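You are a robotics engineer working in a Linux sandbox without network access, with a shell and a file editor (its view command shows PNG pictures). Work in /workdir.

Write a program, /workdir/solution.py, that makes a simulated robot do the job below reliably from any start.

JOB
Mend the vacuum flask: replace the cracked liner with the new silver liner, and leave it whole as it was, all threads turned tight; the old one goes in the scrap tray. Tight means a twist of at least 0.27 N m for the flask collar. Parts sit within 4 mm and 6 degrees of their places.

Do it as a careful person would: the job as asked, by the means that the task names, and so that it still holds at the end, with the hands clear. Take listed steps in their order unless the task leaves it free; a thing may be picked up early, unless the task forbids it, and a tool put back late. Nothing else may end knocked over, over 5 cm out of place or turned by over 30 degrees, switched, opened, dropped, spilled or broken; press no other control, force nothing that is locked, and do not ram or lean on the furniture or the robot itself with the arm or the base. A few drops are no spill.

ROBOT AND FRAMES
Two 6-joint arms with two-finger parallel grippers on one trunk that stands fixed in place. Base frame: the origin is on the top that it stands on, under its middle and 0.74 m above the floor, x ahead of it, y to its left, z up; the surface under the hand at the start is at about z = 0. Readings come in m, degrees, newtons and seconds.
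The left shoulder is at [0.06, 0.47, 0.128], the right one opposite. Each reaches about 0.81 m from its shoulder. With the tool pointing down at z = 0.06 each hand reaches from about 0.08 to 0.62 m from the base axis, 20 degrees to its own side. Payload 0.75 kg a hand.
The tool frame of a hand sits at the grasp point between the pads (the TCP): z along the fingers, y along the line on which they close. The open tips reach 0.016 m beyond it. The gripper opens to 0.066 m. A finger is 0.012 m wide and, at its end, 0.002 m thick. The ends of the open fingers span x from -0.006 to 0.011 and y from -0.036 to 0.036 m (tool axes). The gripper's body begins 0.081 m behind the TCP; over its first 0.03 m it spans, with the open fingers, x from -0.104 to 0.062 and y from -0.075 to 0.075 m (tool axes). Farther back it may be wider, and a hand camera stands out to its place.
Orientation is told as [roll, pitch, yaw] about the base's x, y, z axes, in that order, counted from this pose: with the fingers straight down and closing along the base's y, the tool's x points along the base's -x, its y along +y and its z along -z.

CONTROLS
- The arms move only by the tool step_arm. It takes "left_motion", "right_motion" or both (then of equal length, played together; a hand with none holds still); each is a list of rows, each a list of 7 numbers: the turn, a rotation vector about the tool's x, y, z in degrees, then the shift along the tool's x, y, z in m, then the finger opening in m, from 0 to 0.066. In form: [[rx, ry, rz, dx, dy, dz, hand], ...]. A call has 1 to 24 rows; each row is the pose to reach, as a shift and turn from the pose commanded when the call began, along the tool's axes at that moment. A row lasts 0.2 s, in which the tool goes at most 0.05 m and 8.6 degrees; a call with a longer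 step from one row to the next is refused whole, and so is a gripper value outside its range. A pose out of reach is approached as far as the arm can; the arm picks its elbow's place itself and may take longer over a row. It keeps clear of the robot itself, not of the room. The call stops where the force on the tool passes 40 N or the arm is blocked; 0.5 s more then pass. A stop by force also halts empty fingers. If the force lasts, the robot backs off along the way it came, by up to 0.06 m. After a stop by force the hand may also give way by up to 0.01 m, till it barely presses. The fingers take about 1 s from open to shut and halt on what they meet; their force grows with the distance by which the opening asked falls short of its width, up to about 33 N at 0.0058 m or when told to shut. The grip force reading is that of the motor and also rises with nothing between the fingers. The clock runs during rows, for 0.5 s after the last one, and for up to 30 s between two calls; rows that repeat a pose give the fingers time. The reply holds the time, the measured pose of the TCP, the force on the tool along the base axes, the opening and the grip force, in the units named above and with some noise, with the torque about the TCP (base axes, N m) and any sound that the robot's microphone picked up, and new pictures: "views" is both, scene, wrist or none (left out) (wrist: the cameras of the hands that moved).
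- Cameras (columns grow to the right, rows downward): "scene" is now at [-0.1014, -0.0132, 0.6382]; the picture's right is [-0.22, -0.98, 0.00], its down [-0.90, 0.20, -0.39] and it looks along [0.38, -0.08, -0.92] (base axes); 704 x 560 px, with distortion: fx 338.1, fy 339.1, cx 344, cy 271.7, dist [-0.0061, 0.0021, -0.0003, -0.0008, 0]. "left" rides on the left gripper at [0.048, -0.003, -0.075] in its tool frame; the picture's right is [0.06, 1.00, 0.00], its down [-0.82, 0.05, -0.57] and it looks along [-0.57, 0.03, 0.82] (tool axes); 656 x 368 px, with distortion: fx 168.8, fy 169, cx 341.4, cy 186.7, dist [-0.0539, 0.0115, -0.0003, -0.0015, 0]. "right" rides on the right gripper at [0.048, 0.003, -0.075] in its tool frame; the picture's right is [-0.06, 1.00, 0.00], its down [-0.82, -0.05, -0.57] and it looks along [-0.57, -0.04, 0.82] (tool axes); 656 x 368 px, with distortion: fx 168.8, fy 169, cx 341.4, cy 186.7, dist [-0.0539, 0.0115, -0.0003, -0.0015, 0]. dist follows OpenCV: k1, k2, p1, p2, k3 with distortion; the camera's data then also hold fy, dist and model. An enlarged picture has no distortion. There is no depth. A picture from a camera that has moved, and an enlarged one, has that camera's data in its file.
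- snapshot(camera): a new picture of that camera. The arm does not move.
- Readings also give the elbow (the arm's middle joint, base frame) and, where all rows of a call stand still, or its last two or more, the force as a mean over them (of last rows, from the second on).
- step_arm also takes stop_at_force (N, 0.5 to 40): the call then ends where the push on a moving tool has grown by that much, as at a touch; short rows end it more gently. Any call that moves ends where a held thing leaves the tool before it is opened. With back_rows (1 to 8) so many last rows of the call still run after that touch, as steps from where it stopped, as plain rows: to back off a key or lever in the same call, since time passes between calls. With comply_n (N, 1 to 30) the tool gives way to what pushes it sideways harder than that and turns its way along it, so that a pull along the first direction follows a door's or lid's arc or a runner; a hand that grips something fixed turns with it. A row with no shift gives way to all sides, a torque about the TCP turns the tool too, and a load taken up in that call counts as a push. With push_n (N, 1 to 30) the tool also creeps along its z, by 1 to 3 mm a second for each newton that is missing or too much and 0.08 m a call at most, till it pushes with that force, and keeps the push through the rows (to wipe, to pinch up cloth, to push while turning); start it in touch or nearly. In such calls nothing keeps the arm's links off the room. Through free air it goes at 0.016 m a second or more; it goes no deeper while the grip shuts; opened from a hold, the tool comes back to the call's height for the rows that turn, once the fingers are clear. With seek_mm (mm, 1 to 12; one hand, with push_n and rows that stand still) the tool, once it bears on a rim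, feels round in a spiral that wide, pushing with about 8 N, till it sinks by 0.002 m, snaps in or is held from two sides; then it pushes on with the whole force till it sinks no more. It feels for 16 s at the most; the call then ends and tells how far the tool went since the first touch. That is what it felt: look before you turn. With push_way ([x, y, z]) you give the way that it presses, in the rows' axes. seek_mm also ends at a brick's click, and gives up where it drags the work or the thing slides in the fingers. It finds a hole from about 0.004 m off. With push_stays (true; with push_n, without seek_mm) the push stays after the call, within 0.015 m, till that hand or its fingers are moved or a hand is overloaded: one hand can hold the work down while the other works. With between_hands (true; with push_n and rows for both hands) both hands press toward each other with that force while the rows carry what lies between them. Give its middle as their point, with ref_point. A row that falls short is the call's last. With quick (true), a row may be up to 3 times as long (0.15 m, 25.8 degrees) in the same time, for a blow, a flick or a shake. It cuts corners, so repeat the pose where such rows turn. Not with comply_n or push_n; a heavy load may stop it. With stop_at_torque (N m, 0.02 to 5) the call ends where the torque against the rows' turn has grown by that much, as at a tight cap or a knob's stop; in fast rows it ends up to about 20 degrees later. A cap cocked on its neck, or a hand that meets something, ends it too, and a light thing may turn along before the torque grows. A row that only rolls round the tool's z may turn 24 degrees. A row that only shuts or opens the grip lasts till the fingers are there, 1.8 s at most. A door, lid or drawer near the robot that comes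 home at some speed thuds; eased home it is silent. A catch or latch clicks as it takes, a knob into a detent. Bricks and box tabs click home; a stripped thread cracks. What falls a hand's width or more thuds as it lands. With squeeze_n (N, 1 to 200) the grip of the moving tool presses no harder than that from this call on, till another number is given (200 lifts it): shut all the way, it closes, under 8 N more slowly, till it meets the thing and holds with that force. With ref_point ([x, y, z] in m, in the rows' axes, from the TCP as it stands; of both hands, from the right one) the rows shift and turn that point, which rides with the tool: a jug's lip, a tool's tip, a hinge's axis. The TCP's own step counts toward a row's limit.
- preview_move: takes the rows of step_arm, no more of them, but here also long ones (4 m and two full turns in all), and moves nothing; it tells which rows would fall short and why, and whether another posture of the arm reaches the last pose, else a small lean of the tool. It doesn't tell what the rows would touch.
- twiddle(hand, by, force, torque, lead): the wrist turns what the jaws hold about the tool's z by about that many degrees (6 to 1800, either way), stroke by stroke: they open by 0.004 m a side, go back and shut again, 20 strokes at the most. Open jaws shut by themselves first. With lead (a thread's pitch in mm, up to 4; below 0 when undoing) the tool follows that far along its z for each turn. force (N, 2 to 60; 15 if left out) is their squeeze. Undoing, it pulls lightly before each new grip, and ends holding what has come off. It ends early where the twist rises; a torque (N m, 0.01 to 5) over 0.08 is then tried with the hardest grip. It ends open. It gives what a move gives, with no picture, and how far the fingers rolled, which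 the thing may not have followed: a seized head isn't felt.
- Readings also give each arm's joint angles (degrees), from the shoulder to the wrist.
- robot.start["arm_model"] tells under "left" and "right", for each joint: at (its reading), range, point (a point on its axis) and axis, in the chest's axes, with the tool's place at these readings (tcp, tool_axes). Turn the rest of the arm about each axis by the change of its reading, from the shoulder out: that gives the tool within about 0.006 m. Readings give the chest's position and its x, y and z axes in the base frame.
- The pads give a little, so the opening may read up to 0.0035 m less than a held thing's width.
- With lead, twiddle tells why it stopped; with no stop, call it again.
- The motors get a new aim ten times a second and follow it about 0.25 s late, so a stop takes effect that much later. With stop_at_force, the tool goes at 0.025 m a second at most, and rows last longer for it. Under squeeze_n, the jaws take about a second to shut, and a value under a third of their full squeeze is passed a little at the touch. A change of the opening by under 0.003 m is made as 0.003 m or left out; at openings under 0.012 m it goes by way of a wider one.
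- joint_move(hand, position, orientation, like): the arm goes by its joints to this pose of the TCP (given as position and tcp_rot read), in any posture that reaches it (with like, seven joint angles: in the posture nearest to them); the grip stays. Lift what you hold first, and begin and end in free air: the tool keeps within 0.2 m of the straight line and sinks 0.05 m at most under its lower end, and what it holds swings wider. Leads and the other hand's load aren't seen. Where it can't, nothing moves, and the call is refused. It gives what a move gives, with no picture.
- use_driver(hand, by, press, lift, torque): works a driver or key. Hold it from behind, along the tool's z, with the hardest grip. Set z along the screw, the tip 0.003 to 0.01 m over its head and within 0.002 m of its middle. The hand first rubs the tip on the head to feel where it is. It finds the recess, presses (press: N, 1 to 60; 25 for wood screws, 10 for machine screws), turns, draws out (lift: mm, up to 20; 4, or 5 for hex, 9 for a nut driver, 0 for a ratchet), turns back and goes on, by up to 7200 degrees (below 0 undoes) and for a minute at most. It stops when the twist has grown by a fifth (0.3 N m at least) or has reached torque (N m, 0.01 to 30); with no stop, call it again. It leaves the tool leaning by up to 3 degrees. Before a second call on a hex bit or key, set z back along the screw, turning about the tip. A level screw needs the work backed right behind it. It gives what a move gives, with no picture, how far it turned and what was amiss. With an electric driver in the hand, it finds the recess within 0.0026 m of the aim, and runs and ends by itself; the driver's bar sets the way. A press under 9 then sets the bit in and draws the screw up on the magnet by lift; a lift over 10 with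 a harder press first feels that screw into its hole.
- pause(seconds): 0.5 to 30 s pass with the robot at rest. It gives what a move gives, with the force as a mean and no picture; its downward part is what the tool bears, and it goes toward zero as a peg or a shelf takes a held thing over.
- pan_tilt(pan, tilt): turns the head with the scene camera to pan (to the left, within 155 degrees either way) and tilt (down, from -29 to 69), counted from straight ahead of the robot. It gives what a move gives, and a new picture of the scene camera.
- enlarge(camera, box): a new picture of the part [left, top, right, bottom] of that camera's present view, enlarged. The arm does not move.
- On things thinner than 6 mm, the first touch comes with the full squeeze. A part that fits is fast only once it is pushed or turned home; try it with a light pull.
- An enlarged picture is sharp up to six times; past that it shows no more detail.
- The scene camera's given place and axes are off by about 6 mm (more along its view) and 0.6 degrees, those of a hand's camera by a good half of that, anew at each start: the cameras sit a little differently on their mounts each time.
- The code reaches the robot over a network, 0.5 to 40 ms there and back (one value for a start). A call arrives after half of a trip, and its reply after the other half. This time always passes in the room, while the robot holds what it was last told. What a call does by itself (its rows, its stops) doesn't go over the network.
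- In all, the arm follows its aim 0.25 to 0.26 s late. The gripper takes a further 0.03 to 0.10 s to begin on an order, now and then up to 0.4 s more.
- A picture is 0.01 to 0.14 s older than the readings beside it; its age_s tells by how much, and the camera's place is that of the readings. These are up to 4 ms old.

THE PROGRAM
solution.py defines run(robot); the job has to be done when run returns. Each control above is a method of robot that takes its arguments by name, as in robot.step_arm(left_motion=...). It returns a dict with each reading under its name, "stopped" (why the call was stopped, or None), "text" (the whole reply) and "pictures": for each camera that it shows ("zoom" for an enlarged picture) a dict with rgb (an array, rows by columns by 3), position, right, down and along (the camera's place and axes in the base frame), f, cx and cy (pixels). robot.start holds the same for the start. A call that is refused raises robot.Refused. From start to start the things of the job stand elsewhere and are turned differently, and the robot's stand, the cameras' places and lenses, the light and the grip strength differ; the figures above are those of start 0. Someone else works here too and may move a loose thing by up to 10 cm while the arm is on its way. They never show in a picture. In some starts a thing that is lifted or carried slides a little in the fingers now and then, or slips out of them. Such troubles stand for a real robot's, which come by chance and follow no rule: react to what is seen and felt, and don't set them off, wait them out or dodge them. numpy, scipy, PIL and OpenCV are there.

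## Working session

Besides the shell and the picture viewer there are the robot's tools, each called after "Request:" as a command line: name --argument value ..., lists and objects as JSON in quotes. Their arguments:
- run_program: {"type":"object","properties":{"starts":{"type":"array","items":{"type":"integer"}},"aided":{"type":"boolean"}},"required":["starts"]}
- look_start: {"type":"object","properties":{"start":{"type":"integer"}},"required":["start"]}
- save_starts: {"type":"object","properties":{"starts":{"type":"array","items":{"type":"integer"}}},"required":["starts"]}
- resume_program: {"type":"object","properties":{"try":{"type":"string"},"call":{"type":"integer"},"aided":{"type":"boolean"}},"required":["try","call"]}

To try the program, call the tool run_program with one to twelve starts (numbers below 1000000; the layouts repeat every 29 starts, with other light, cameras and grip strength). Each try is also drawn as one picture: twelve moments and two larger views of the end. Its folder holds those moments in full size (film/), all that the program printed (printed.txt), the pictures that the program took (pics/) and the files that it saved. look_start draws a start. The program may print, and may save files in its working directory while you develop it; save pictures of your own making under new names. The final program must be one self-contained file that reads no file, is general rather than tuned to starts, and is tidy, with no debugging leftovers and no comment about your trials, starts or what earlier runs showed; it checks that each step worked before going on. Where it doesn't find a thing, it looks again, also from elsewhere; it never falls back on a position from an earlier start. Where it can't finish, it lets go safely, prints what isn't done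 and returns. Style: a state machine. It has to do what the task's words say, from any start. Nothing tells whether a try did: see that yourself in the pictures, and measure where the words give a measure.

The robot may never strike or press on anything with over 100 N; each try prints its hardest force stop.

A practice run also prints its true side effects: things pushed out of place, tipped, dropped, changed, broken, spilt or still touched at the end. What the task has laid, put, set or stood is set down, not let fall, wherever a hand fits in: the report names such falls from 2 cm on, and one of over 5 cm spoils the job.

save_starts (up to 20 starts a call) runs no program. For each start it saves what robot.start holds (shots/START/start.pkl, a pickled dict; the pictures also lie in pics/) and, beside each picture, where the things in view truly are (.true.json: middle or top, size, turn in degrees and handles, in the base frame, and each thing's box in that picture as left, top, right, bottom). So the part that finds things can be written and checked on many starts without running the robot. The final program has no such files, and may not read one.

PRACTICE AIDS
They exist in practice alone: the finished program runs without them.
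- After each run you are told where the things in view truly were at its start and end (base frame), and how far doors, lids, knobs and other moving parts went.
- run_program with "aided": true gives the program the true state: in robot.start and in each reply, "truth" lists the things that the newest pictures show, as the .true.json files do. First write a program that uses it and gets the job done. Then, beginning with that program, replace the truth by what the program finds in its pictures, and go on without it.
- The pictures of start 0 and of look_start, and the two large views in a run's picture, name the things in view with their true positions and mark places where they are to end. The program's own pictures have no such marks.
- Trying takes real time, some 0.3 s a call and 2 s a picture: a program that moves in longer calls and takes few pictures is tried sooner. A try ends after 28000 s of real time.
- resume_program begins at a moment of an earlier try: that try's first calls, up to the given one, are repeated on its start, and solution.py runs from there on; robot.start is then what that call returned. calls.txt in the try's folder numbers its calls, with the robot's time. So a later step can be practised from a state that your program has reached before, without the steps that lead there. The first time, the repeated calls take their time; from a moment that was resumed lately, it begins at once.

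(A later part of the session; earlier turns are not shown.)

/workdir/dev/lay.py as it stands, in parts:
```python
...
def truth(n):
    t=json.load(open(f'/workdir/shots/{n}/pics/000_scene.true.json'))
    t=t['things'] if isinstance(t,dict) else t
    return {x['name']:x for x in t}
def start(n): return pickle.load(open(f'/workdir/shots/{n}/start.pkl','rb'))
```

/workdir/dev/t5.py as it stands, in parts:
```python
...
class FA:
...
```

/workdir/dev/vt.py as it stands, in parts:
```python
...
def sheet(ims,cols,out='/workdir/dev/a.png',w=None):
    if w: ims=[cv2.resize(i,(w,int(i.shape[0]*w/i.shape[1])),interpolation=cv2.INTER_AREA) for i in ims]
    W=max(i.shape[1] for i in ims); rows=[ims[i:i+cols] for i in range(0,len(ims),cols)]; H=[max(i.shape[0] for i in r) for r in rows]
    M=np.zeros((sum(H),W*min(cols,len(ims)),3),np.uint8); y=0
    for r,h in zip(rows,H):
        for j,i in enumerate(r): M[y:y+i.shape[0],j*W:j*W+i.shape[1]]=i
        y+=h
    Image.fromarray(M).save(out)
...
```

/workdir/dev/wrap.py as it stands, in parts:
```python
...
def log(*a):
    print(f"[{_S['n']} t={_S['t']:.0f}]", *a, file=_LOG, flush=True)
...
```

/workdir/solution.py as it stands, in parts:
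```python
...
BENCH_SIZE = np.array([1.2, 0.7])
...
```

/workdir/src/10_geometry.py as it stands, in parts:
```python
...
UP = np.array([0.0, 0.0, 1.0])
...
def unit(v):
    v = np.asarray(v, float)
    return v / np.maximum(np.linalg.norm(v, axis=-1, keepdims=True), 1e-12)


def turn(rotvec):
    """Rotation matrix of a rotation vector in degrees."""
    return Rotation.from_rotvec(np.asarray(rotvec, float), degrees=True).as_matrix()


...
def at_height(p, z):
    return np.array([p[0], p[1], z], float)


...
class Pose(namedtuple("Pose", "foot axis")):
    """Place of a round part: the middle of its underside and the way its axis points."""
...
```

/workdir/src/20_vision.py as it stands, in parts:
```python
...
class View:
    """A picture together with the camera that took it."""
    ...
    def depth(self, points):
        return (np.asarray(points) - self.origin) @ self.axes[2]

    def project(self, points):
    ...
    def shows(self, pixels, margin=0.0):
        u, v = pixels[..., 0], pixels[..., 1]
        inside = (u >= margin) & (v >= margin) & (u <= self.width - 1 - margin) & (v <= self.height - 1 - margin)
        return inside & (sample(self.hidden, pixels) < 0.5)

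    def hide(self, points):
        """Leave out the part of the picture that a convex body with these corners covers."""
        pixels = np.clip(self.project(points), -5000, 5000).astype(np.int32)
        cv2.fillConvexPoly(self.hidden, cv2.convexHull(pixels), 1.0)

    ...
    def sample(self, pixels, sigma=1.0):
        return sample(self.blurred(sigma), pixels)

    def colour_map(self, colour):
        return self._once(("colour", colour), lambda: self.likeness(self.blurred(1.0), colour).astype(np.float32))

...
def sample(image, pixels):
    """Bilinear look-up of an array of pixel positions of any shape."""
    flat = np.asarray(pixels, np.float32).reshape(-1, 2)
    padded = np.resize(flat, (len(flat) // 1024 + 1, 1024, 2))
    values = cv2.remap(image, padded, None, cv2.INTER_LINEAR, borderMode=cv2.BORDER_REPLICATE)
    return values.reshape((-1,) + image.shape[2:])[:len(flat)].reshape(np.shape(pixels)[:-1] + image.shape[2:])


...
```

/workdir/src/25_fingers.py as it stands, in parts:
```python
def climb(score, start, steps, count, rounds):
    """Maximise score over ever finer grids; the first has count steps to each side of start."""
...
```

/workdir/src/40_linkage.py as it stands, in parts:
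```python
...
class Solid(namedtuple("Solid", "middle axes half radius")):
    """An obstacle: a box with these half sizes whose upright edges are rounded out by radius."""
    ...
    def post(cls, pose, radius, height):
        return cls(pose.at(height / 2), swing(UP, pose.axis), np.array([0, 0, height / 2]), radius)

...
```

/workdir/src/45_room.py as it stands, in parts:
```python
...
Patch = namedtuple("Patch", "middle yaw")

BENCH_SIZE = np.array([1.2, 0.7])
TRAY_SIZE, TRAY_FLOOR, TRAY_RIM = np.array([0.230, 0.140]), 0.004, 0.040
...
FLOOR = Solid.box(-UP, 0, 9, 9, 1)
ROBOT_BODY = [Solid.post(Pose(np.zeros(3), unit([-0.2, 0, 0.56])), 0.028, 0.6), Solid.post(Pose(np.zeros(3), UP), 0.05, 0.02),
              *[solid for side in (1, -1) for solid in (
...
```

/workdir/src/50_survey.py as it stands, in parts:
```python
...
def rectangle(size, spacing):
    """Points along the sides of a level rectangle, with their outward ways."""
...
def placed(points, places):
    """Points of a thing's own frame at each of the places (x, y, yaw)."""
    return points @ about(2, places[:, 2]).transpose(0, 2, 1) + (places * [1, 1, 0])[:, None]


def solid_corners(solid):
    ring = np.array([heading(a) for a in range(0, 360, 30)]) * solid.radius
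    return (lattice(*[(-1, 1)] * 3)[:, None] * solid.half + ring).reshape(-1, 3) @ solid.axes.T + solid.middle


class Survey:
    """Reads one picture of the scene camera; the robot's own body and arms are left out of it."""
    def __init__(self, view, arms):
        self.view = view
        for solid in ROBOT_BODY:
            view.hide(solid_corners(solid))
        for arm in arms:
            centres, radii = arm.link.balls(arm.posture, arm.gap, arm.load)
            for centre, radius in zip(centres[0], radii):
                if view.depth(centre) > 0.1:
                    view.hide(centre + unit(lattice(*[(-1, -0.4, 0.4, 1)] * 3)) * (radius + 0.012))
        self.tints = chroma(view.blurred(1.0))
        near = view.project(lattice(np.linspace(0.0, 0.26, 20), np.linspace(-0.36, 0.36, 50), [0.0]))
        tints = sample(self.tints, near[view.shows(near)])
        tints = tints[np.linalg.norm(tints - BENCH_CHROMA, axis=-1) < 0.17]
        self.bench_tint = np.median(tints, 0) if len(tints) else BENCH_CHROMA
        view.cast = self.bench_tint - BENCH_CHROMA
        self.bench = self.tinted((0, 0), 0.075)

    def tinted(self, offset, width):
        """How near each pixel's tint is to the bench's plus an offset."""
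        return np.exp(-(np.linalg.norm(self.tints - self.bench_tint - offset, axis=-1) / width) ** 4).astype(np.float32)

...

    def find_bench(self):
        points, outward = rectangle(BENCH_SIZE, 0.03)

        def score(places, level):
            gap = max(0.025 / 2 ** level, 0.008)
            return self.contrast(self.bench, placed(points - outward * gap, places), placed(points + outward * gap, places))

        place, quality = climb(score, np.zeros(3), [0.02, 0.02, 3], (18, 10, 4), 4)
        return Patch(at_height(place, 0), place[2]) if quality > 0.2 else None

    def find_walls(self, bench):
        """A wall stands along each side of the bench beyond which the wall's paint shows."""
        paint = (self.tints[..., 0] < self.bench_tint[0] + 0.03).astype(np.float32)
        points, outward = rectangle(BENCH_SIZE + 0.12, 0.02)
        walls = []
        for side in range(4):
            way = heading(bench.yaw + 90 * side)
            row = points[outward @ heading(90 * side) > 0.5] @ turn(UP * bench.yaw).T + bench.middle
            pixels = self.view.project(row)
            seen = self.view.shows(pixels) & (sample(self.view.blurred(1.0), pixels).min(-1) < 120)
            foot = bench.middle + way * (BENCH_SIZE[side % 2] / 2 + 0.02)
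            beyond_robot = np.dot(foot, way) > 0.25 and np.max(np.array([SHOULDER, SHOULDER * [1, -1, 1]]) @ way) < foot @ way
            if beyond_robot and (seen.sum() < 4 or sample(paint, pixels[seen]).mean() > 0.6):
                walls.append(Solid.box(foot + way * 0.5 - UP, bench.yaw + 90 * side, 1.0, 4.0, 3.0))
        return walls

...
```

```bash
cd /workdir && cat src/60_arm.py; for f in dev/build.sh dev/wrap.py dev/vt.py dev/lay.py dev/t5.py dev/mont.py; do echo "#### $f"; cat $f; done
```

```text
# --------------------------------------------------------------------------------------
# Driving the robot
# --------------------------------------------------------------------------------------

class Trouble(Exception):
    """A step did not go as it should."""


class Rig:
    """The robot with its newest readings, and the scene camera."""

    def __init__(self, robot):
        self.robot = robot
        self.readings = robot.start
        self.scene = None

    def call(self, control, **arguments):
        try:
            reply = getattr(self.robot, control)(**arguments)
        except self.robot.Refused as refusal:
            raise Trouble(f"{control} was refused: {refusal}") from refusal
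        if "left_position" in reply:
            self.readings = reply
        return reply

    def look(self, pan=0.0, tilt=69.0):
        self.scene = View(self.call("pan_tilt", pan=float(pan), tilt=float(tilt))["pictures"]["scene"])
        return self.scene

    def zoom(self, camera, view, points):
        """An enlarged picture of the part of a camera's view that holds these points."""
        pixels = view.project(points)
        size = np.array([view.width, view.height], float)
        low, high = np.clip(pixels.min(0), 0, size), np.clip(pixels.max(0), 0, size)
        half = size / 2 * np.clip(np.max((high - low) / size), 0.17, 1.0)
        middle = np.clip((low + high) / 2, half, size - half)
        box = [int(round(v)) for v in (*(middle - half), *(middle + half))]
        return self.call("enlarge", camera=camera, box=box)["pictures"]["zoom"]


def envelope(shape, pose, margin):
    """Points round a shape, margin away from it."""
    ring = np.array([heading(a) for a in range(0, 360, 45)]) @ swing(UP, pose.axis).T * (shape.radius + margin)
    return np.concatenate([ring + pose.at(shape.bottom - margin / 2), ring + pose.at(shape.top + margin / 2)])


class Arm:
    """One arm: planned and straight moves, its grip and its camera.

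    Positions are those that the arm reads.  Tool axes are the true ones: skew, which is learnt
    from upright things in the camera, turns the read ones into them.  Each joint hangs back from
    its aim by sag and sticks within play to either side of that; both are learnt on the move.
    """
    SAG = np.array([0.0, -1.25, -0.25, 0.0, 0.0, 0.0])
    PLAY = np.array([0.18, 0.95, 0.4, 0.15, 0.2, 0.15])
    STILL = np.array([0.03, 0.04, 0.04, 0.08, 0.08, 0.2])
    ROW_SHIFT, ROW_TURN, MOST_ROWS = 0.040, 8.0, 24
    ROOMY = 0.035

    def __init__(self, rig, side, room):
        self.rig, self.side, self.room, self.other = rig, side, room, None
        self.link = Linkage(side)
        self.aim = self.posture
        self.sag, self.play, self.ways = self.SAG.copy(), self.PLAY.copy(), np.zeros(6)
        self.opening = OPEN
        self.skew = np.eye(3)
        self.load = None
        self.camera = rig.robot.start["pictures"][side]
        self.camera_mount = (self.position, self.read_axes)
        self.camera_offset = np.zeros(3)

    # ---- readings

    def reading(self, name):
        return np.array(self.rig.readings[f"{self.side}_{name}"], float)

    @property
    def position(self):
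        return self.reading("position")

    @property
    def read_axes(self):
        return Rotation.from_euler("xyz", self.reading("tcp_rot"), degrees=True).as_matrix() @ FINGERS_DOWN

    @property
    def axes(self):
        return self.correction(self.posture[0]) @ self.read_axes

    @property
    def gap(self):
        return float(self.reading("finger_gap"))

    @property
    def posture(self):
        coarse = self.link.posture_of(self.reading("joint angles"))
        fine = self.link.solve(self.position, self.read_axes, coarse, slack=20)
        return fine if fine is not None and np.abs(fine - coarse).max() < 2 else coarse

    def correction(self, waist):
        return about(2, waist) @ self.skew @ about(2, -waist)

    def correct_skew(self, rotation):
        waist = about(2, self.posture[0])
        self.skew = waist.T @ rotation @ waist @ self.skew

    def posture_for(self, position, axes, near=None, slack=0.0):
        waist = bearing(position - HAND * axes[:, 2] - self.link.shoulder)
        return self.link.solve(position, self.correction(waist).T @ axes, near, slack)

    # ---- planning

    def clearance(self, postures, without=(), working=False, load=None):
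        """For each posture, how far the arm stays from everything; a working hand may near the bench."""
        centres, radii = self.link.balls(postures, OPEN, self.load if load is None else load)
        hand = len(LINK_RADII) + len(GRIPPER)
        floor = FLOOR.distance(centres) + 0.05 * working * (np.arange(len(radii)) >= hand)
        gaps = np.minimum(floor, self.room.distance(centres, without)) - radii
        body = slice(len(LINK_RADII) + 2, None)
        own = ball_gaps(centres[:, body], radii[body], centres[:, :9], radii[:9]) + 0.02
        if "other arm" not in without:
            own = np.minimum(own, ball_gaps(centres, radii, *self.other.link.balls(
                self.other.posture, self.other.gap, self.other.load)))
        return np.minimum(gaps.min(-1), own)

    def route(self, goal):
        """The corners of a short and roomy way to a posture."""
        start = self.posture

        def tucked(posture, radius, height):
            _, wrist, position, axes = self.link.chain(posture)
            inward = max(norm((wrist - self.link.shoulder)[:2]) - radius, 0) * heading(posture[0])
            return self.link.solve(position - inward + UP * max(height - position[2], 0), axes, posture, slack=3)

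        ways = [[start, goal]]
        for height in (0.0, 0.14, 0.2, 0.26, 0.3, 0.34, 0.38, 0.42, 0.46):
            first, last = ([p for p in [tucked(end, 1.0, height)] if p is not None] for end in (start, goal))
            for radius in (1.0, 0.38, 0.3, 0.22):
                middle = [tucked(end, radius, height) for end in (start, goal)]
                if all(posture is not None for posture in middle):
                    ways += [[start, *first, *middle, *last, goal], [start, *middle, goal]]
                    ways += [[start, *first, middle[0], *last, goal], [start, *first, middle[1], *last, goal]]
        best, least = None, np.inf
        for way in sorted(ways, key=way_length):
            if way_length(way) >= least:
                break
            gaps = self.clearance(densely(way, 3.0))
            cost = way_length(way) + 150 * np.sum((np.maximum(self.ROOMY - gaps, 0) / self.ROOMY) ** 2)
            if cost < least and gaps.min() > min(0.008, gaps[0] - 0.003, gaps[-1] - 0.003):
                best, least = way, cost
        if best is None:
            raise Trouble(f"the {self.side} arm finds no free way")
        return best

    # ---- moving

    def send(self, aims, **options):
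        """Play postures as rows, and keep track of what the arm was last told."""
        _, _, origin, frame = self.link.chain(self.aim)
        _, _, positions, axes = self.link.chain(aims)
        rows = [[*rotvec_of(frame.T @ a), *(p - origin) @ frame, self.opening] for p, a in zip(positions, axes)]
        reply = self.rig.call("step_arm", **{f"{self.side}_motion": np.round(rows, 6).tolist()}, **options)
        self.aim = self.posture if reply["stopped"] else aims[-1]
        return reply

    def follow(self, corners, pace=1.0, free=True):
        """Go along postures, taking up each joint's play; free tells that nothing should be touched."""
        start, aim = self.posture, self.aim.copy()
        aim[3:] = start[3:] + np.clip(aim[3:] - start[3:], -1, 1)
        anchor, aims, ways = start, [self.aim], np.zeros(6)
        for posture in densely(corners, 1.0):
            way = np.sign(posture - anchor) * (np.abs(posture - anchor) > self.STILL)
            aim = np.where(way == 0, aim, posture + (self.sag + way * self.play) * self.burden(posture))
            anchor, ways = np.where(way == 0, anchor, posture), np.where(way == 0, ways, way)
            aims.append(aim)
        rows = self.paced(np.array(aims), pace)
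        for part in np.array_split(rows, int(np.ceil(len(rows) / self.MOST_ROWS))):
            reply = self.send(part)
            if reply["stopped"]:
                raise Trouble(f"the {self.side} arm was stopped: {reply['stopped']}")
        if free:
            lag = (self.aim - self.posture) / self.burden(self.posture)
            miss = np.clip(lag - self.sag - ways * self.play, -1, 1) * (ways != 0)
            turned_back = (ways * self.ways < 0) & (np.abs(corners[-1] - start).max() < 15)
            self.sag += miss * np.where(turned_back, 0.35, 0.7)
            self.play = np.clip(self.play + 0.35 * miss * ways * turned_back, 0.4 * self.PLAY, 1.8 * self.PLAY)
        self.ways = np.where(ways == 0, self.ways, ways)
        return reply

    @staticmethod
    def burden(posture):
        """The shoulder's sag and play grow as the arm stretches out."""
        lever = UPPER_ARM * np.sin(np.radians(posture[1])) + FOREARM * np.sin(np.radians(posture[1] + posture[2]))
        return np.array([1, max(lever / 0.44, 0.4), 1, 1, 1, 1])

    def paced(self, aims, pace):
        """Rows along a run of aims that start gently and ease into their end."""
        _, _, positions, axes = self.link.chain(aims)
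        turns = np.degrees(Rotation.from_matrix(axes[1:] @ axes[:-1].transpose(0, 2, 1)).magnitude())
        shifts = np.linalg.norm(np.diff(positions, axis=0), axis=1)
        effort = np.cumsum([0, *np.maximum(shifts / (self.ROW_SHIFT * pace), turns / self.ROW_TURN) + 1e-6])
        cruise = max(int(np.ceil(effort[-1] - 1.25)), 0)
        shares = np.cumsum([0.5] + [1.0] * cruise + [0.5, 0.2, 0.05])
        return np.stack([np.interp(shares / shares[-1] * effort[-1], effort, joint) for joint in aims.T], -1)

    def line(self, position, axes):
        """Postures along the straight line to a pose."""
        start, frame = self.position, self.axes
        rotation = rotvec_of(axes @ frame.T)
        postures = [self.posture]
        for share in np.linspace(0, 1, 2 + int(max(norm(position - start) / 0.006, norm(rotation) / 2)))[1:]:
            postures.append(self.posture_for(start + (position - start) * share, turn(rotation * share) @ frame,
                                             postures[-1], slack=4))
            if postures[-1] is None or np.abs(postures[-1] - postures[-2]).max() > 45:
                raise Trouble(f"the {self.side} arm cannot reach there")
        return postures

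    def slide(self, position, axes=None, within=0.002, pace=0.5):
        """Move straight through free air, and correct till the tool is within that of the place sideways."""
        axes = self.axes if axes is None else axes
        for _ in range(10):
            if (norm((position - self.position) * [1, 1, 0.5]) <= within
                    and norm(rotvec_of(axes @ self.axes.T)) <= 0.4 + 200 * within):
                return
            self.follow(self.line(position, axes), pace)
        if norm(position - self.position) > within + 0.003:
            raise Trouble(f"the {self.side} arm is held up")

    def travel(self, position, axes, within=0.003):
        """Go to a pose by a planned way."""
        goal = self.posture_for(position, axes, self.posture, slack=2)
        if goal is None:
            raise Trouble(f"the {self.side} arm cannot reach there")
        self.follow(self.route(goal), 1.0 if self.load is None else 0.7)
        self.slide(position, axes, within)

    def feel(self, position, axes=None, step=0.004, give=0.0025):
        """Move straight in short steps; ends once the tool stays give behind, and tells whether it did."""
        axes, start = self.axes if axes is None else axes, self.position
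        way = unit(position - start)
        for share in np.linspace(0, 1, 1 + int(np.ceil(norm(position - start) / step)))[1:]:
            target = start + (position - start) * share
            self.follow(self.line(target, axes), 0.25, free=False)
            if np.dot(target - self.position, way) > give:
                return True
        return False

    def relax(self):
        """Take the aim back to where the arm is, so that it presses on nothing."""
        self.send(np.linspace(self.aim, self.posture + self.sag * self.burden(self.posture), 4)[1:])

    def take_over(self):
        """Give the arm an aim that is known exactly."""
        self.rig.call("joint_move", hand=self.side, position=self.position.tolist(),
                      orientation=self.reading("tcp_rot").tolist(), like=self.reading("joint angles").tolist())

    def grip(self, opening):
        self.opening = float(opening)
        self.send(self.aim[None])
        return self.gap

    # ---- seeing

    def plain_view(self):
        """The hand camera's whole view, for choosing what to enlarge."""
        view, (position, axes) = View(self.camera), self.camera_mount
        view.origin = self.position + self.axes @ axes.T @ (view.origin - position)
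        view.axes = view.axes @ axes @ self.axes.T
        return view

    def look(self, points):
        """An enlarged view of these points, corrected for the arm's known errors."""
        view = View(self.rig.zoom(self.side, self.plain_view(), points), self.read_axes @ self.camera_offset)
        correction = self.correction(self.posture[0])
        view.origin = self.position + correction @ (view.origin - self.position)
        view.axes = view.axes @ correction.T
        hide_fingers(view, self.position, self.axes, self.gap)
        return view

    def find_own_camera(self):
        """Learn from the fingertips where the camera really sits; tells whether they showed clearly."""
        tips = np.array([[x, y, TIP] for x in (-0.02, 0.02) for y in (-0.045, 0.045)]) @ self.axes.T + self.position
        view = View(self.rig.zoom(self.side, self.plain_view(), tips))
        self.camera_offset, clearness = find_camera_offset(view, self.position, self.read_axes, self.gap)
        return clearness > 0.1


def ball_gaps(centres, radii, other_centres, other_radii):
    """The least gap between two sets of balls, for each of a row of such sets."""
    squares = (np.sum(centres ** 2, -1)[..., None] + np.sum(other_centres ** 2, -1)[:, None]
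               - 2 * centres @ other_centres.transpose(0, 2, 1))
    return np.min(np.sqrt(np.maximum(squares, 0)) - radii[:, None] - other_radii, axis=(1, 2))


TRAVEL_WEIGHTS = np.array([1.0, 1.0, 1.0, 0.5, 0.5, 0.3])


def way_length(corners):
    return float(np.sum(np.linalg.norm(np.diff(corners, axis=0) * TRAVEL_WEIGHTS, axis=1)))


def densely(corners, step):
    """Postures along a way, about step degrees apart."""
    legs = [np.linspace(a, b, 2 + int(way_length([a, b]) / step))[1:] for a, b in zip(corners, corners[1:])]
    return np.concatenate([[corners[0]], *legs])
#### dev/build.sh
#!/bin/bash
# build.sh final | build.sh dev [extra files...]
cd /workdir
if [ "$1" = final ]; then cat src/*.py > solution.py; else shift; cat src/*.py dev/wrap.py "$@" > solution.py; fi
python3 -m py_compile solution.py && (python3 -m pyflakes solution.py 2>/dev/null | head -20); wc -l solution.py
#### dev/wrap.py


# ======================= development wrapper (never in the final file) =======================
import pickle, time, traceback
np.set_printoptions(precision=1, suppress=True, linewidth=200)
_LOG = open("log.txt", "w")
_S = {"n": 0, "pic": 0, "t": 0.0, "truth": None, "reply": None}
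def log(*a):
    print(f"[{_S['n']} t={_S['t']:.0f}]", *a, file=_LOG, flush=True)
def mm(v): return np.array(v) * 1000
_call = Rig.call
def _logged(self, control, **k):
    try:
        r = _call(self, control, **k)
    except Trouble as e:
        log("REFUSED", control, e); raise
    _S["n"] += 1; _S["t"] = r.get("time_s", _S["t"]); _S["reply"] = r
    if r.get("truth"): _S["truth"] = r["truth"]
    h = k.get("hand") or next((s for s in ("left", "right") if s + "_motion" in k), None)
    if h:
        rows = k.get(h + "_motion") or [[0] * 7]
        extra = " | ".join(x for x in r["text"].split("\n") if not x.startswith(("left_", "right_", "chest", "head", "time_s")) and "joints allow" not in x)
        log(f"  {h[0].upper()} {len(rows)}r p={mm(r[h+'_position'])} q={np.delete(r[h+'_joint angles'],2)} F={r[h+'_ft_force']} Mz={r[h+'_moment'][2]} gap={r[h+'_finger_gap']*1000:.1f}/{r[h+'_gripper_force']:.0f}",
            {a: b for a, b in k.items() if not a.endswith("_motion")} or "", r["stopped"] or "", extra[:160])
    return r
Rig.call = _logged
_fit = fit_shape
def fit_shape(view, shape, guess, *a, **k):
    f = _fit(view, shape, guess, *a, **k)
    _S["pic"] += 1
    hgt = shape.top
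    log(f"  fit#{_S['pic']} {'+'.join(str(c) for c, _ in shape.pieces)} top={mm(f.pose.at(hgt))} d={mm(f.pose.at(hgt)-guess.at(hgt))} ax={np.degrees(f.pose.axis[:2])} sup={f.support:.2f} sc={f.score:.2f}")
    im = np.clip(view.rgb * 1.3, 0, 255).astype(np.uint8)
    line = outline_in(view, shape, f.pose, k.get("blockers", ()))
    for p in line.pixels: cv2.circle(im, tuple(np.round(p * 16).astype(int)), 14, (0, 255, 255), -1, cv2.LINE_AA, 4)
    cv2.putText(im, f"#{_S['pic']} {f.support:.2f}", (5, 25), 0, 0.8, (255, 255, 0), 2)
    cv2.imwrite(f"fit{_S['pic']:03d}.jpg", im[..., ::-1])
    state = {a: b for a, b in view.__dict__.items() if a not in ("_made", "rgb", "hidden")}
    state["jpg"] = cv2.imencode(".jpg", view.rgb.astype(np.uint8), [cv2.IMWRITE_JPEG_QUALITY, 97])[1]
    state["mask"] = cv2.imencode(".png", view.hidden.astype(np.uint8))[1]
    pickle.dump(dict(view=state, pieces=shape.pieces, guess=tuple(guess), a=a, k={x: y for x, y in k.items() if x != "blockers"},
                     blockers=[(s.pieces, tuple(p)) for s, p in k.get("blockers", ())], fit=(tuple(f.pose), f.support)), open(f"fit{_S['pic']:03d}.pkl", "wb"))
    return f
#### dev/vt.py
import glob,json,pickle,sys,time
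exec(''.join(open(f).read() for f in sorted(glob.glob('/workdir/src/*.py'))))
from PIL import Image
np.set_printoptions(precision=1,suppress=True,linewidth=170)
def load(f):
    f=f if f.startswith('/') else '/workdir/'+f
    p=json.load(open(f[:-4]+'.json')); p['rgb']=np.array(Image.open(f).convert('RGB')); return p
def draw(view,items,sc=2,gain=1.0):
    im=np.clip(cv2.resize(view.rgb,None,fx=sc,fy=sc,interpolation=cv2.INTER_CUBIC)*gain,0,255).astype(np.uint8)
    for k,(shape,pose) in enumerate(items):
        l=outline_in(view,shape,pose,[x for j,x in enumerate(items) if j!=k])
        for p,w in zip(l.pixels,l.weights): cv2.circle(im,tuple(np.round(((p+0.5)*sc-0.5)*16).astype(int)),16,(0,255,255) if w>0.5 else (255,255,0),-1,cv2.LINE_AA,4)
    return im
def sheet(ims,cols,out='/workdir/dev/a.png',w=None):
    if w: ims=[cv2.resize(i,(w,int(i.shape[0]*w/i.shape[1])),interpolation=cv2.INTER_AREA) for i in ims]
    W=max(i.shape[1] for i in ims); rows=[ims[i:i+cols] for i in range(0,len(ims),cols)]; H=[max(i.shape[0] for i in r) for r in rows]
    M=np.zeros((sum(H),W*min(cols,len(ims)),3),np.uint8); y=0
    for r,h in zip(rows,H):
        for j,i in enumerate(r): M[y:y+i.shape[0],j*W:j*W+i.shape[1]]=i
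        y+=h
    Image.fromarray(M).save(out)
def fs(f): return f"foot {f.pose.foot*1000} ax {np.degrees(f.pose.axis[:2])} sup {f.support:.2f} score {f.score:.2f}"
def rpy(r): return Rotation.from_euler('xyz',r,degrees=True).as_matrix()@FINGERS_DOWN
#### dev/lay.py
exec(open('/workdir/dev/vt.py').read())
def truth(n):
    t=json.load(open(f'/workdir/shots/{n}/pics/000_scene.true.json'))
    t=t['things'] if isinstance(t,dict) else t
    return {x['name']:x for x in t}
def start(n): return pickle.load(open(f'/workdir/shots/{n}/start.pkl','rb'))
#### dev/t5.py
exec(open('/workdir/dev/lay.py').read())
class FA:
    def __init__(s,st,h): s.link=Linkage(h); s.posture=s.link.posture_of(np.array(st[h+'_joint angles'])); s.gap=OPEN; s.load=None
def flask_shape(parts):
    sh=CASING
    for p in parts: sh=sh+p.shape.raised(p.seat)
    return sh
FL=flask_shape([COLLAR,CUP])
def survey(n,lie=True):
    st=start(n); T=truth(n); v=View(st['pictures']['scene']); t0=time.time(); S=Survey(v,[FA(st,'left'),FA(st,'right')]); room=Room()
    room.bench=S.find_bench(); o=f'{n} bench {room.bench.middle[:2]*1000} {room.bench.yaw:.0f}'
    room.walls=S.find_walls(room.bench); o+=' W'+''.join('FLBR'[int(round(bearing(w.middle-room.bench.middle)/90))%4] for w in room.walls)
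    room.leaflet=S.find_leaflet(room); room.tray=S.find_tray(room); room.holder=S.find_holder(room)
    t=T.get('leaflet')
    if room.leaflet is None: o+=' NOLEAF'
    elif t: o+=f" leaf {((room.leaflet.middle+heading(room.leaflet.yaw+90)*.0965-t['centre'])[:2]*1000).round()} {wrap(room.leaflet.yaw-t['yaw']):.0f}"
    t=T.get('scrap')
    o+=' NOTRAY' if room.tray is None else f" tray {((room.tray.middle-t['top'])[:2]*1000).round()} {wrap(2*(room.tray.yaw-t['yaw']))/2:.0f}"
    t=T.get('liner holder')
    o+=' NOHOLD' if room.holder is None else f" hold {((room.holder-t['centre'])[:2]*1000).round() if t else ''}"
    t1=time.time()
    P=S.scan(room,FL,STANDING,()); c=np.array(T['flask collar']['centre']); e=[norm((p.foot-c)[:2]) for p in P]; k=int(np.argmin(e)); o+=f' flask#{k} {e[k]*1000:.0f}'
    room.flask=P[k]; hs=handle_scores(v,P[k],[(FL,P[k])]); room.handle=2*np.argmax(hs); o+=f" h {wrap(room.handle-T['flask casing']['yaw']):.0f}/{hs.max():.2f}"
    t=T['new silver liner']; c=np.array(t['centre']); sh=NEW_LINER.shape
    P=S.scan(room,sh,STANDING if c[2]>.05 else lying(sh),()); e=[norm((p.at(.088)-c)[:2]) for p in P] or [9]; k=int(np.argmin(e)); o+=f' liner#{k}/{len(P)} {e[k]*1000:.0f}'
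    if P: room.loose[NEW_LINER]=P[k]
    return o+f' {t1-t0:.1f}s {time.time()-t1:.1f}s',room,S
if __name__=='__main__':
  for n in map(int,sys.argv[1:]): print(survey(n)[0].replace('. ',' ').replace('.]',']'),flush=True)
#### dev/mont.py
import sys,glob
from PIL import Image, ImageDraw
def mont(fs,out,cols=3,w=600):
    ims=[Image.open(f).convert('RGB') for f in fs]
    ims=[i.resize((w,int(i.height*w/i.width)),Image.LANCZOS) for i in ims]
    rows=[ims[i:i+cols] for i in range(0,len(ims),cols)]
    H=[max(i.height for i in r) for r in rows]
    M=Image.new('RGB',(w*min(cols,len(ims)),sum(H))); y=0;k=0
    for r,h in zip(rows,H):
        for j,i in enumerate(r):
            ImageDraw.Draw(i).text((4,4),fs[k].split('/')[-1],fill=(255,255,0)); k+=1
            M.paste(i,(j*w,y))
        y+=h
    M.save(out)
if __name__=='__main__':
    mont(sys.argv[3:],'/workdir/dev/a.png',int(sys.argv[1]),int(sys.argv[2]))
```

```bash
cd /workdir && cat > dev/t6.py <<'E'
exec(open('/workdir/dev/t5.py').read().split("if __name__")[0])
ims=[]
for n in map(int,sys.argv[1:]):
    st=start(n); v=View(st['pictures']['scene']); S=Survey(v,[FA(st,'left'),FA(st,'right')])
    a=v.rgb.astype(np.uint8).copy(); b=np.dstack([S.bench*255,S.bench*255,v.hidden*255]).astype(np.uint8)
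    B=S.find_bench()
    if B:
        pts=rectangle(BENCH_SIZE,0.02)[0]@turn(UP*B.yaw).T+B.middle
        for p in v.project(pts): cv2.circle(a,tuple(p.astype(int)),2,(255,0,255),-1)
    print(n,S.bench_tint*100,B)
    ims+=[a,b]
sheet(ims,4,w=440)
E
python3 dev/t6.py 0 1 2 12
```

```text
0 [-19.8 -19.9] Patch(middle=array([0.3, 0.2, 0. ]), yaw=np.float64(0.75))
1 [-22.5 -16.8] Patch(middle=array([-0.2, -0.2,  0. ]), yaw=np.float64(14.25))
2 [-24.  -16.1] None
12 [-19.  -19.8] Patch(middle=array([-0.2, -0.1,  0. ]), yaw=np.float64(-0.75))
```

View /workdir/dev/a.png

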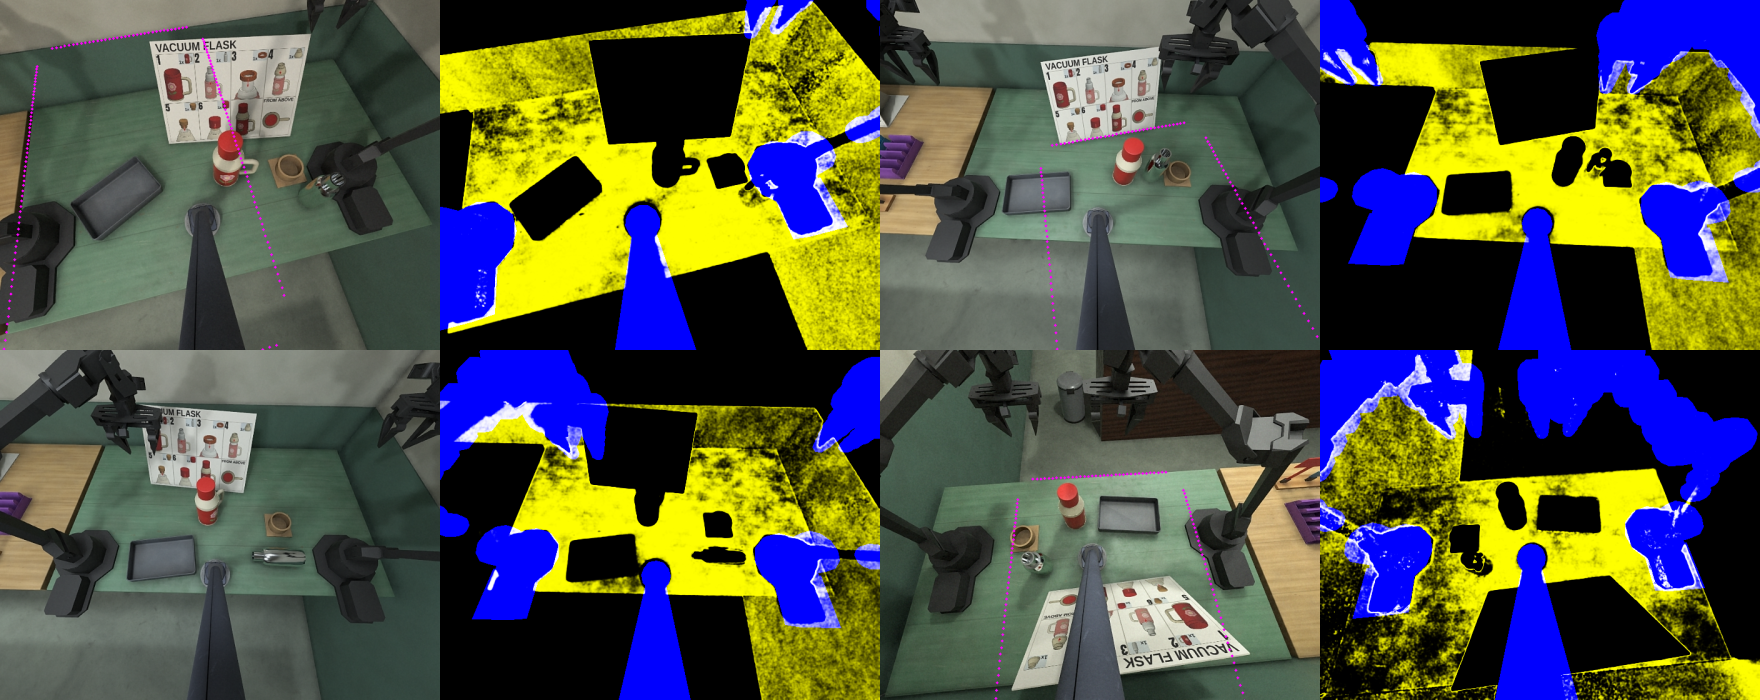

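```bash
cd /workdir && python3 - <<'E'
import re
p='src/45_room.py'; s=open(p).read()
s=s.replace("BENCH_SIZE = np.array([1.2, 0.7])","BENCH_SIZE = np.array([0.7, 1.2])")
s=s.replace("""ROBOT_BODY = [Solid.post(Pose(np.zeros(3), unit([-0.2, 0, 0.56])), 0.028, 0.6), Solid.post(Pose(np.zeros(3), UP), 0.05, 0.02),""",
"""MAST = Solid.post(Pose(np.zeros(3), unit([-0.2, 0, 0.56])), 0.028, 0.6)
ROBOT_BODY = [MAST, Solid.post(Pose(np.zeros(3), UP), 0.05, 0.02),""")
open(p,'w').write(s)
p='src/50_survey.py'; s=open(p).read()
s=s.replace("""        for solid in ROBOT_BODY:
            view.hide(solid_corners(solid))
""","""        view.hide(solid_corners(MAST))
""")
s=s.replace("if view.depth(centre) > 0.1:","if view.depth(centre) > 0.1 and centre[2] > 0.2:")
old=s[s.index("    def find_bench(self):"):s.index("    def find_walls")]
new='''    def find_bench(self):
        points, outward = rectangle(BENCH_SIZE, 0.02)
        green = self.tinted((0, 0), 0.13)

        def score(places, level):
            gap = max(0.016 / 2 ** level, 0.005)
            inner, outer = (self.view.project(placed(points + outward * gap * s, places)) for s in (-1, 1))
            step = np.log(self.view.sample(inner) + 10) - np.log(self.view.sample(outer) + 10)
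            change = np.maximum(step.mean(-1), 3 * step.std(-1))
            return np.mean(sample(green, inner) * np.minimum(change / 0.2, 1) * self.view.shows(inner) * self.view.shows(outer), -1)

        place, quality = climb(score, np.zeros(3), [0.02, 0.02, 3], (16, 8, 3), 4)
        return Patch(at_height(place, 0), place[2]) if quality > 0.2 else None

'''
s=s.replace(old,new)
open(p,'w').write(s)
E
sed -i 's/print(n,S.bench_tint\*100,B)/print(n,S.bench_tint*100,B and (B.middle*1000,B.yaw))/; s/ims+=\[a,b\]/ims+=[a]/; s/sheet(ims,4,w=440)/sheet(ims,5,w=360)/' dev/t6.py; time python3 dev/t6.py $(seq 0 19)
```

```text
0 [-19.8 -19.9] (array([192.5, -67.5,   0. ]), np.float64(0.0))
1 [-22.5 -16.8] (array([292.5, -55. ,   0. ]), np.float64(0.75))
2 [-24.  -16.1] (array([292.5, -12.5,   0. ]), np.float64(0.0))
3 [-19.5 -18.1] (array([242.5, -70. ,   0. ]), np.float64(0.375))
4 [-24.2 -11.7] (array([290. , -82.5,   0. ]), np.float64(-0.75))
5 [-21.7 -19.4] (array([290., -25.,   0.]), np.float64(0.75))
6 [-17.1 -26.3] (array([240. , -62.5,   0. ]), np.float64(0.375))
7 [-18.5 -15.9] (array([240. , -67.5,   0. ]), np.float64(-0.75))
8 [-20.8 -18.4] (array([300., -15.,   0.]), np.float64(0.375))
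9 [-20.7 -21.1] (array([245., -75.,   0.]), np.float64(0.375))
10 [-21.2 -19.6] (array([237.5, -15. ,   0. ]), np.float64(0.75))
11 [-23.4 -18. ] (array([287.5, -32.5,   0. ]), np.float64(0.375))
12 [-19.  -19.8] (array([ 7.5, 12.5,  0. ]), np.float64(0.0))
13 [-13.4 -21.8] (array([-45. , -47.5,   0. ]), np.float64(-1.125))
14 [ -9.7 -23.8] (array([-47.5,  75. ,   0. ]), np.float64(0.0))
15 [-13.2 -24.7] (array([247.5, -82.5,   0. ]), np.float64(0.0))
16 [-27.5 -14.4] (array([237.5, -60. ,   0. ]), np.float64(-0.375))
17 [-20.6 -17.5] (array([250., -85.,   0.]), np.float64(0.375))
18 [-11.6 -22.4] (array([297.5, -37.5,   0. ]), np.float64(0.375))
19 [-18.4 -20.9] (array([257.5, -75. ,   0. ]), np.float64(-0.375))
real	0m8.026s
user	0m6.546s
sys	0m0.675s
```

View /workdir/dev/a.png

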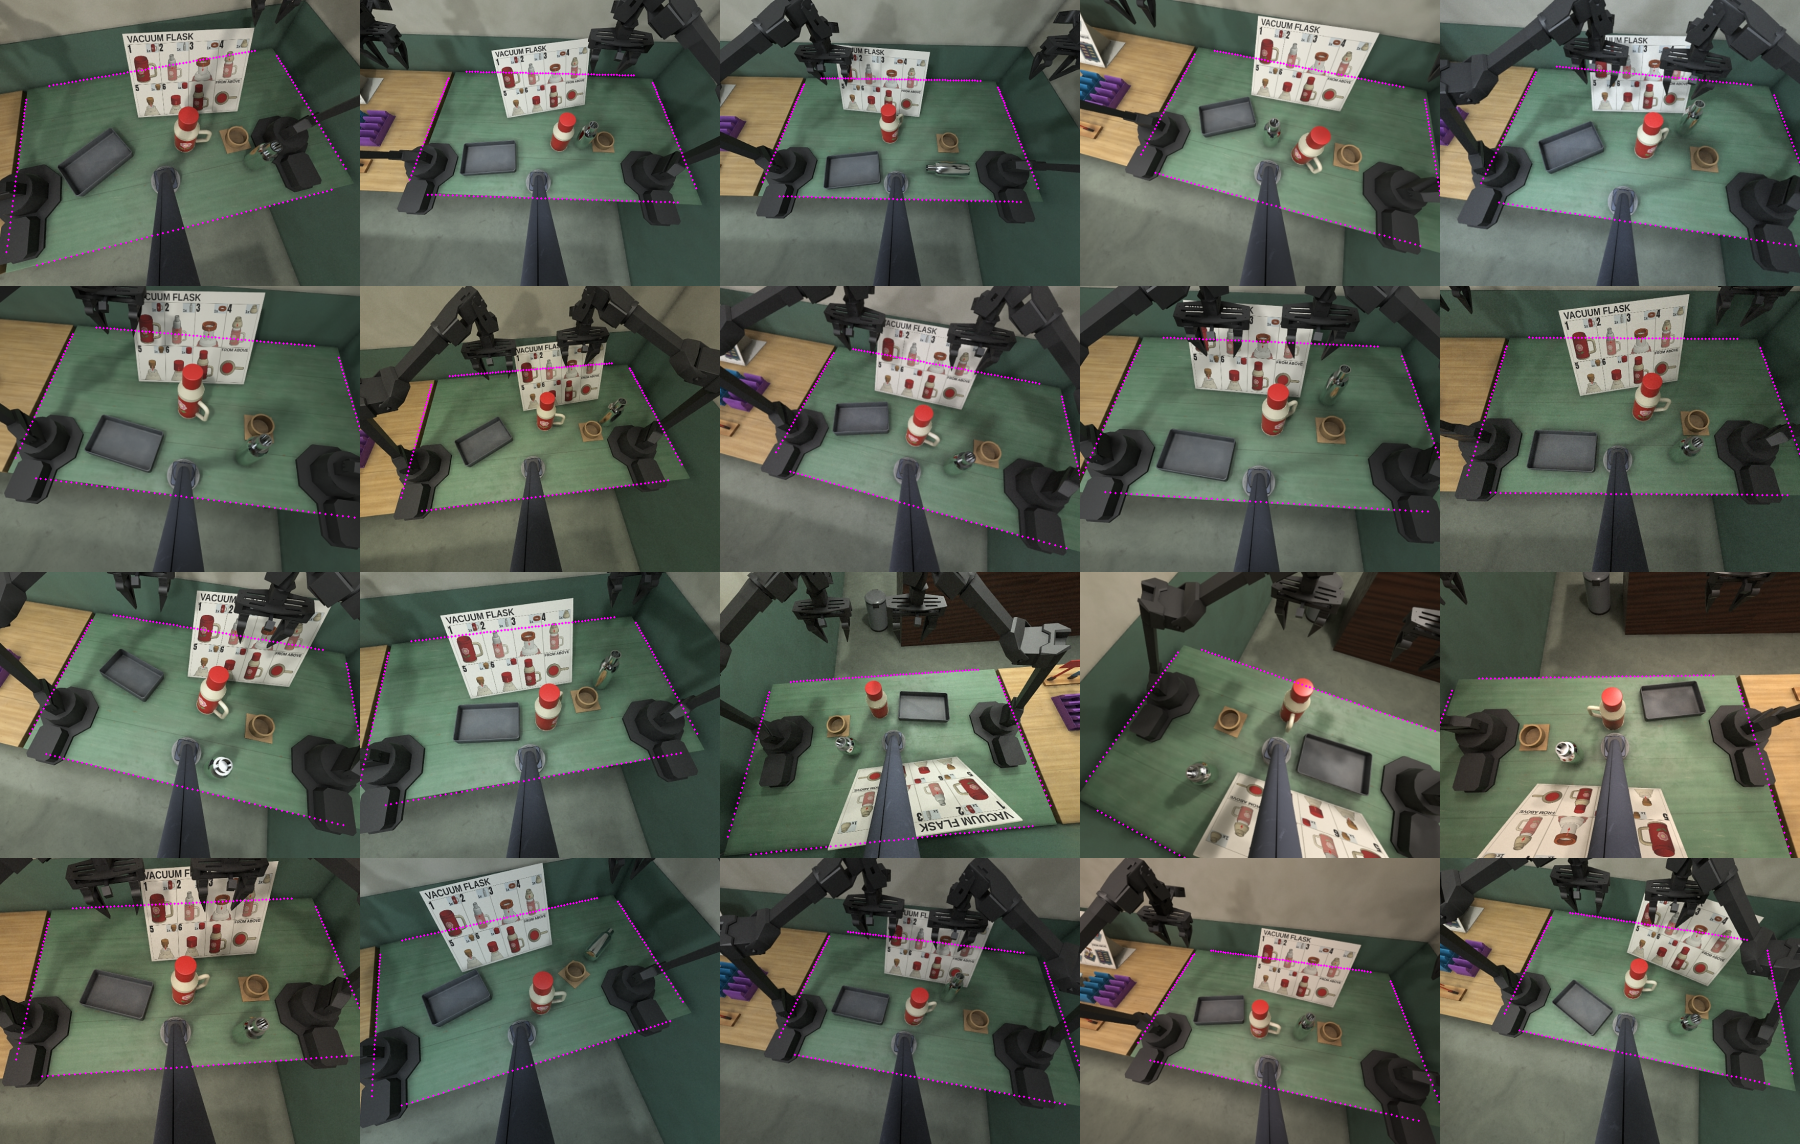

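```bash
cd /workdir && (python3 dev/t5.py $(seq 0 19) > /tmp/a.txt & python3 dev/t5.py $(seq 29 48) > /tmp/b.txt; wait); cat /tmp/a.txt /tmp/b.txt | sed 's/bench \[[^]]*\] -\?[0-9]*//; s/  */ /g'
```

```text
0 WFR leaf [24 -2] -1 tray [5 1] 0 hold [ 7 13] flask#0 2 h 121/0.25 liner#0/5 3 1.0s 2.8s
1 WFR leaf [-4 1] 0 tray [ 1 -4] 1 hold [-9 8] flask#0 7 h 16/0.21 liner#0/5 4 1.3s 2.3s
2 WFR leaf [13 4] 6 tray [3 4] 0 hold [6 9] flask#0 6 h 19/0.18 liner#1/5 8 1.2s 11.7s
3 WFR leaf [ 2 -1] 0 tray [2 1] -0 hold [ 6 -3] flask#0 4 h -1/0.21 liner#0/5 2 0.9s 2.5s
4 WFR leaf [-5 -6] 1 tray [ -7 -10] -0 hold [ 4 -8] flask#0 6 h 74/0.26 liner#0/5 3 1.0s 2.3s
5 WFR leaf [ 1 -0] 1 tray [0 0] 0 hold [8 9] flask#0 1 h 1/0.28 liner#0/5 6 0.8s 3.3s
6 WFR leaf [-6 3] 1 tray [ 4 -3] 0 hold [-12 7] flask#0 4 h -2/0.24 liner#0/5 9 0.8s 2.3s
7 WFR leaf [-1 -8] -0 tray [ 6 -2] -0 hold [-10 -5] flask#0 6 h -2/0.36 liner#0/5 7 1.0s 2.2s
8 WFR leaf [9 6] 1 tray [5 4] 1 hold [-2 1] flask#0 6 h 0/0.23 liner#0/5 9 0.7s 2.4s
9 WFR leaf [22 1] -0 tray [ 3 -4] 0 hold [ 7 10] flask#0 1 h 2/0.23 liner#0/5 6 0.8s 2.2s
10 WFR leaf [2 8] 1 tray [-8 -0] 1 hold [ 8 -1] flask#0 6 h 155/0.20 liner#0/5 3 0.7s 2.4s
11 WFR leaf [-1 -7] 1 tray [-0 -6] 0 hold [ -3 -11] flask#0 5 h -6/0.30 liner#0/5 7 0.9s 2.1s
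12 WLB tray [10 -2] 0 hold [6 3] flask#0 6 h -23/0.18 liner#0/5 2 0.8s 2.3s
13 WLBR tray [ -7 -16] -2 hold [-13 -23] flask#0 13 h -2/0.30 liner#0/5 9 0.9s 2.2s
14 WLB NOTRAY hold flask#0 6 h -1/0.36 liner#0/5 5 0.8s 2.3s
15 WR leaf [ 9 -7] -0 tray [ 8 -7] -0 hold [ 8 -8] flask#0 7 h 1/0.25 liner#0/5 7 0.8s 3.0s
16 WFR tray [ 1 10] 0 hold [-4 1] flask#0 5 h 114/0.20 liner#3/5 6 1.3s 11.3s
17 WFR leaf [3 8] 2 NOTRAY hold [12 6] flask#0 6 h 87/0.22 liner#0/5 10 0.8s 2.4s
18 WFR tray [ -2 -13] 1 hold [11 -8] flask#0 10 h 140/0.25 liner#0/5 7 1.0s 2.4s
19 WFR leaf [15 -7] -2 tray [16 -1] -1 hold [ 16 -16] flask#0 14 h -2/0.37 liner#0/5 12 0.8s 2.4s
29 WFR leaf [18 4] -1 tray [-1 4] 1 hold [ 6 19] flask#0 4 h 119/0.28 liner#0/5 6 0.8s 2.3s
30 WFR leaf [ 1 -2] -0 tray [ 3 -2] 0 hold [ 6 -13] flask#0 5 h 16/0.21 liner#0/5 4 1.3s 2.8s
31 WFR leaf [7 1] 0 tray [11 6] -0 hold [10 13] flask#0 8 h 77/0.17 liner#1/5 16 0.8s 15.0s
32 WFR tray [ 5 -2] 0 hold [10 -9] flask#0 4 h -1/0.24 liner#0/5 1 1.0s 2.3s
33 WFR leaf [-3 7] -0 tray [-4 8] 1 hold [3 2] flask#0 8 h 76/0.22 liner#0/5 4 0.8s 3.2s
34 WR leaf [ 7 -7] 1 tray [ 6 -4] -0 hold [9 8] flask#0 9 h 165/0.24 liner#0/5 2 0.8s 2.4s
35 WFR leaf [ 12 -11] -7 tray [ 5 -6] -0 hold [-8 -6] flask#0 6 h 2/0.21 liner#0/5 5 0.7s 2.2s
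36 WFR leaf [-4 -8] 1 tray [-6 -7] -0 hold [-1 6] flask#0 5 h 0/0.46 liner#0/5 6 0.8s 2.3s
37 WFR leaf [-3 8] 2 tray [ 0 11] 0 hold [-14 23] flask#0 12 h -2/0.25 liner#0/5 25 1.0s 2.3s
38 WFR leaf [1 3] -0 tray [2 2] -0 hold [ 6 -2] flask#0 3 h 44/0.23 liner#0/5 4 0.9s 2.3s
39 WFR leaf [ 1 -1] 1 tray [13 -2] -2 hold [ 1 -5] flask#0 6 h -3/0.21 liner#0/5 6 0.8s 2.3s
40 WFR leaf [9 5] 1 tray [8 3] 1 hold [20 -1] flask#0 8 h -4/0.29 liner#0/5 13 0.8s 2.5s
41 WLB tray [2 3] -0 hold [10 10] flask#0 5 h 33/0.20 liner#0/5 6 0.9s 2.2s
42 WLBR tray [ 0 -9] -1 hold flask#0 6 h 0/0.35 liner#0/5 10 0.7s 2.5s
43 WLB NOTRAY hold flask#0 6 h -1/0.27 liner#0/5 6 0.8s 2.7s
44 WFR leaf [7 7] 0 tray [ 5 10] -0 hold [ 7 10] flask#0 5 h 1/0.23 liner#0/5 8 1.0s 2.8s
45 WFLR leaf [ 3 13] 0 tray [ 2 18] 0 hold [-4 14] flask#0 9 h -2/0.27 liner#1/5 6 0.8s 13.5s
46 WFR leaf [-8 4] 2 tray [-5 4] -0 hold [-6 17] flask#0 9 h -1/0.20 liner#0/5 16 0.9s 2.4s
47 WFR tray [ 4 13] -0 hold [-12 19] flask#0 8 h 0/0.36 liner#0/5 13 0.9s 2.9s
48 WFR leaf [ 2 -0] -1 tray [ 1 -7] -0 hold [ 9 -2] flask#0 2 h 0/0.41 liner#0/5 5 0.8s 2.2s
```

```bash
cd /workdir && cat > dev/t7.py <<'E'
exec(open('/workdir/dev/t5.py').read().split("if __name__")[0])
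ims=[]
for n in (14,17):
    st=start(n); v=View(st['pictures']['scene']); S=Survey(v,[FA(st,'left'),FA(st,'right')]); t=truth(n)['scrap']
    c=v.project(np.array(t['top'])).astype(int); g=S.tinted((0.17,0.21),0.14)
    print(n,t, (S.tints[c[1]-5:c[1]+5,c[0]-5:c[0]+5].mean((0,1))-S.bench_tint)*100)
    cr=lambda a:a[max(c[1]-80,0):c[1]+80,max(c[0]-100,0):c[0]+100]
    ims+=[cr(v.rgb.astype(np.uint8)),cr(np.dstack([g*255]*3).astype(np.uint8))]
for n in (0,10,16,18):
    st=start(n); v=View(st['pictures']['scene']); S=Survey(v,[FA(st,'left'),FA(st,'right')]); t=truth(n)['flask collar']
    c=v.project(np.array(t['centre'])).astype(int); g=v.colour_map('cream')
    cr=lambda a:a[max(c[1]-60,0):c[1]+100,max(c[0]-100,0):c[0]+100]
    ims+=[cr(v.rgb.astype(np.uint8)),cr(np.dstack([g*255]*3).astype(np.uint8))]
sheet(ims,4,w=360)
E
python3 dev/t7.py
```

```text
14 {'name': 'scrap', 'top': [0.18, -0.225, 0.004], 'size': [0.224, 0.134], 'yaw': 95.0} [14.6 19.2]
17 {'name': 'scrap', 'top': [0.145, 0.212, 0.004], 'size': [0.224, 0.134], 'yaw': -94.0} [16.4 22. ]
```

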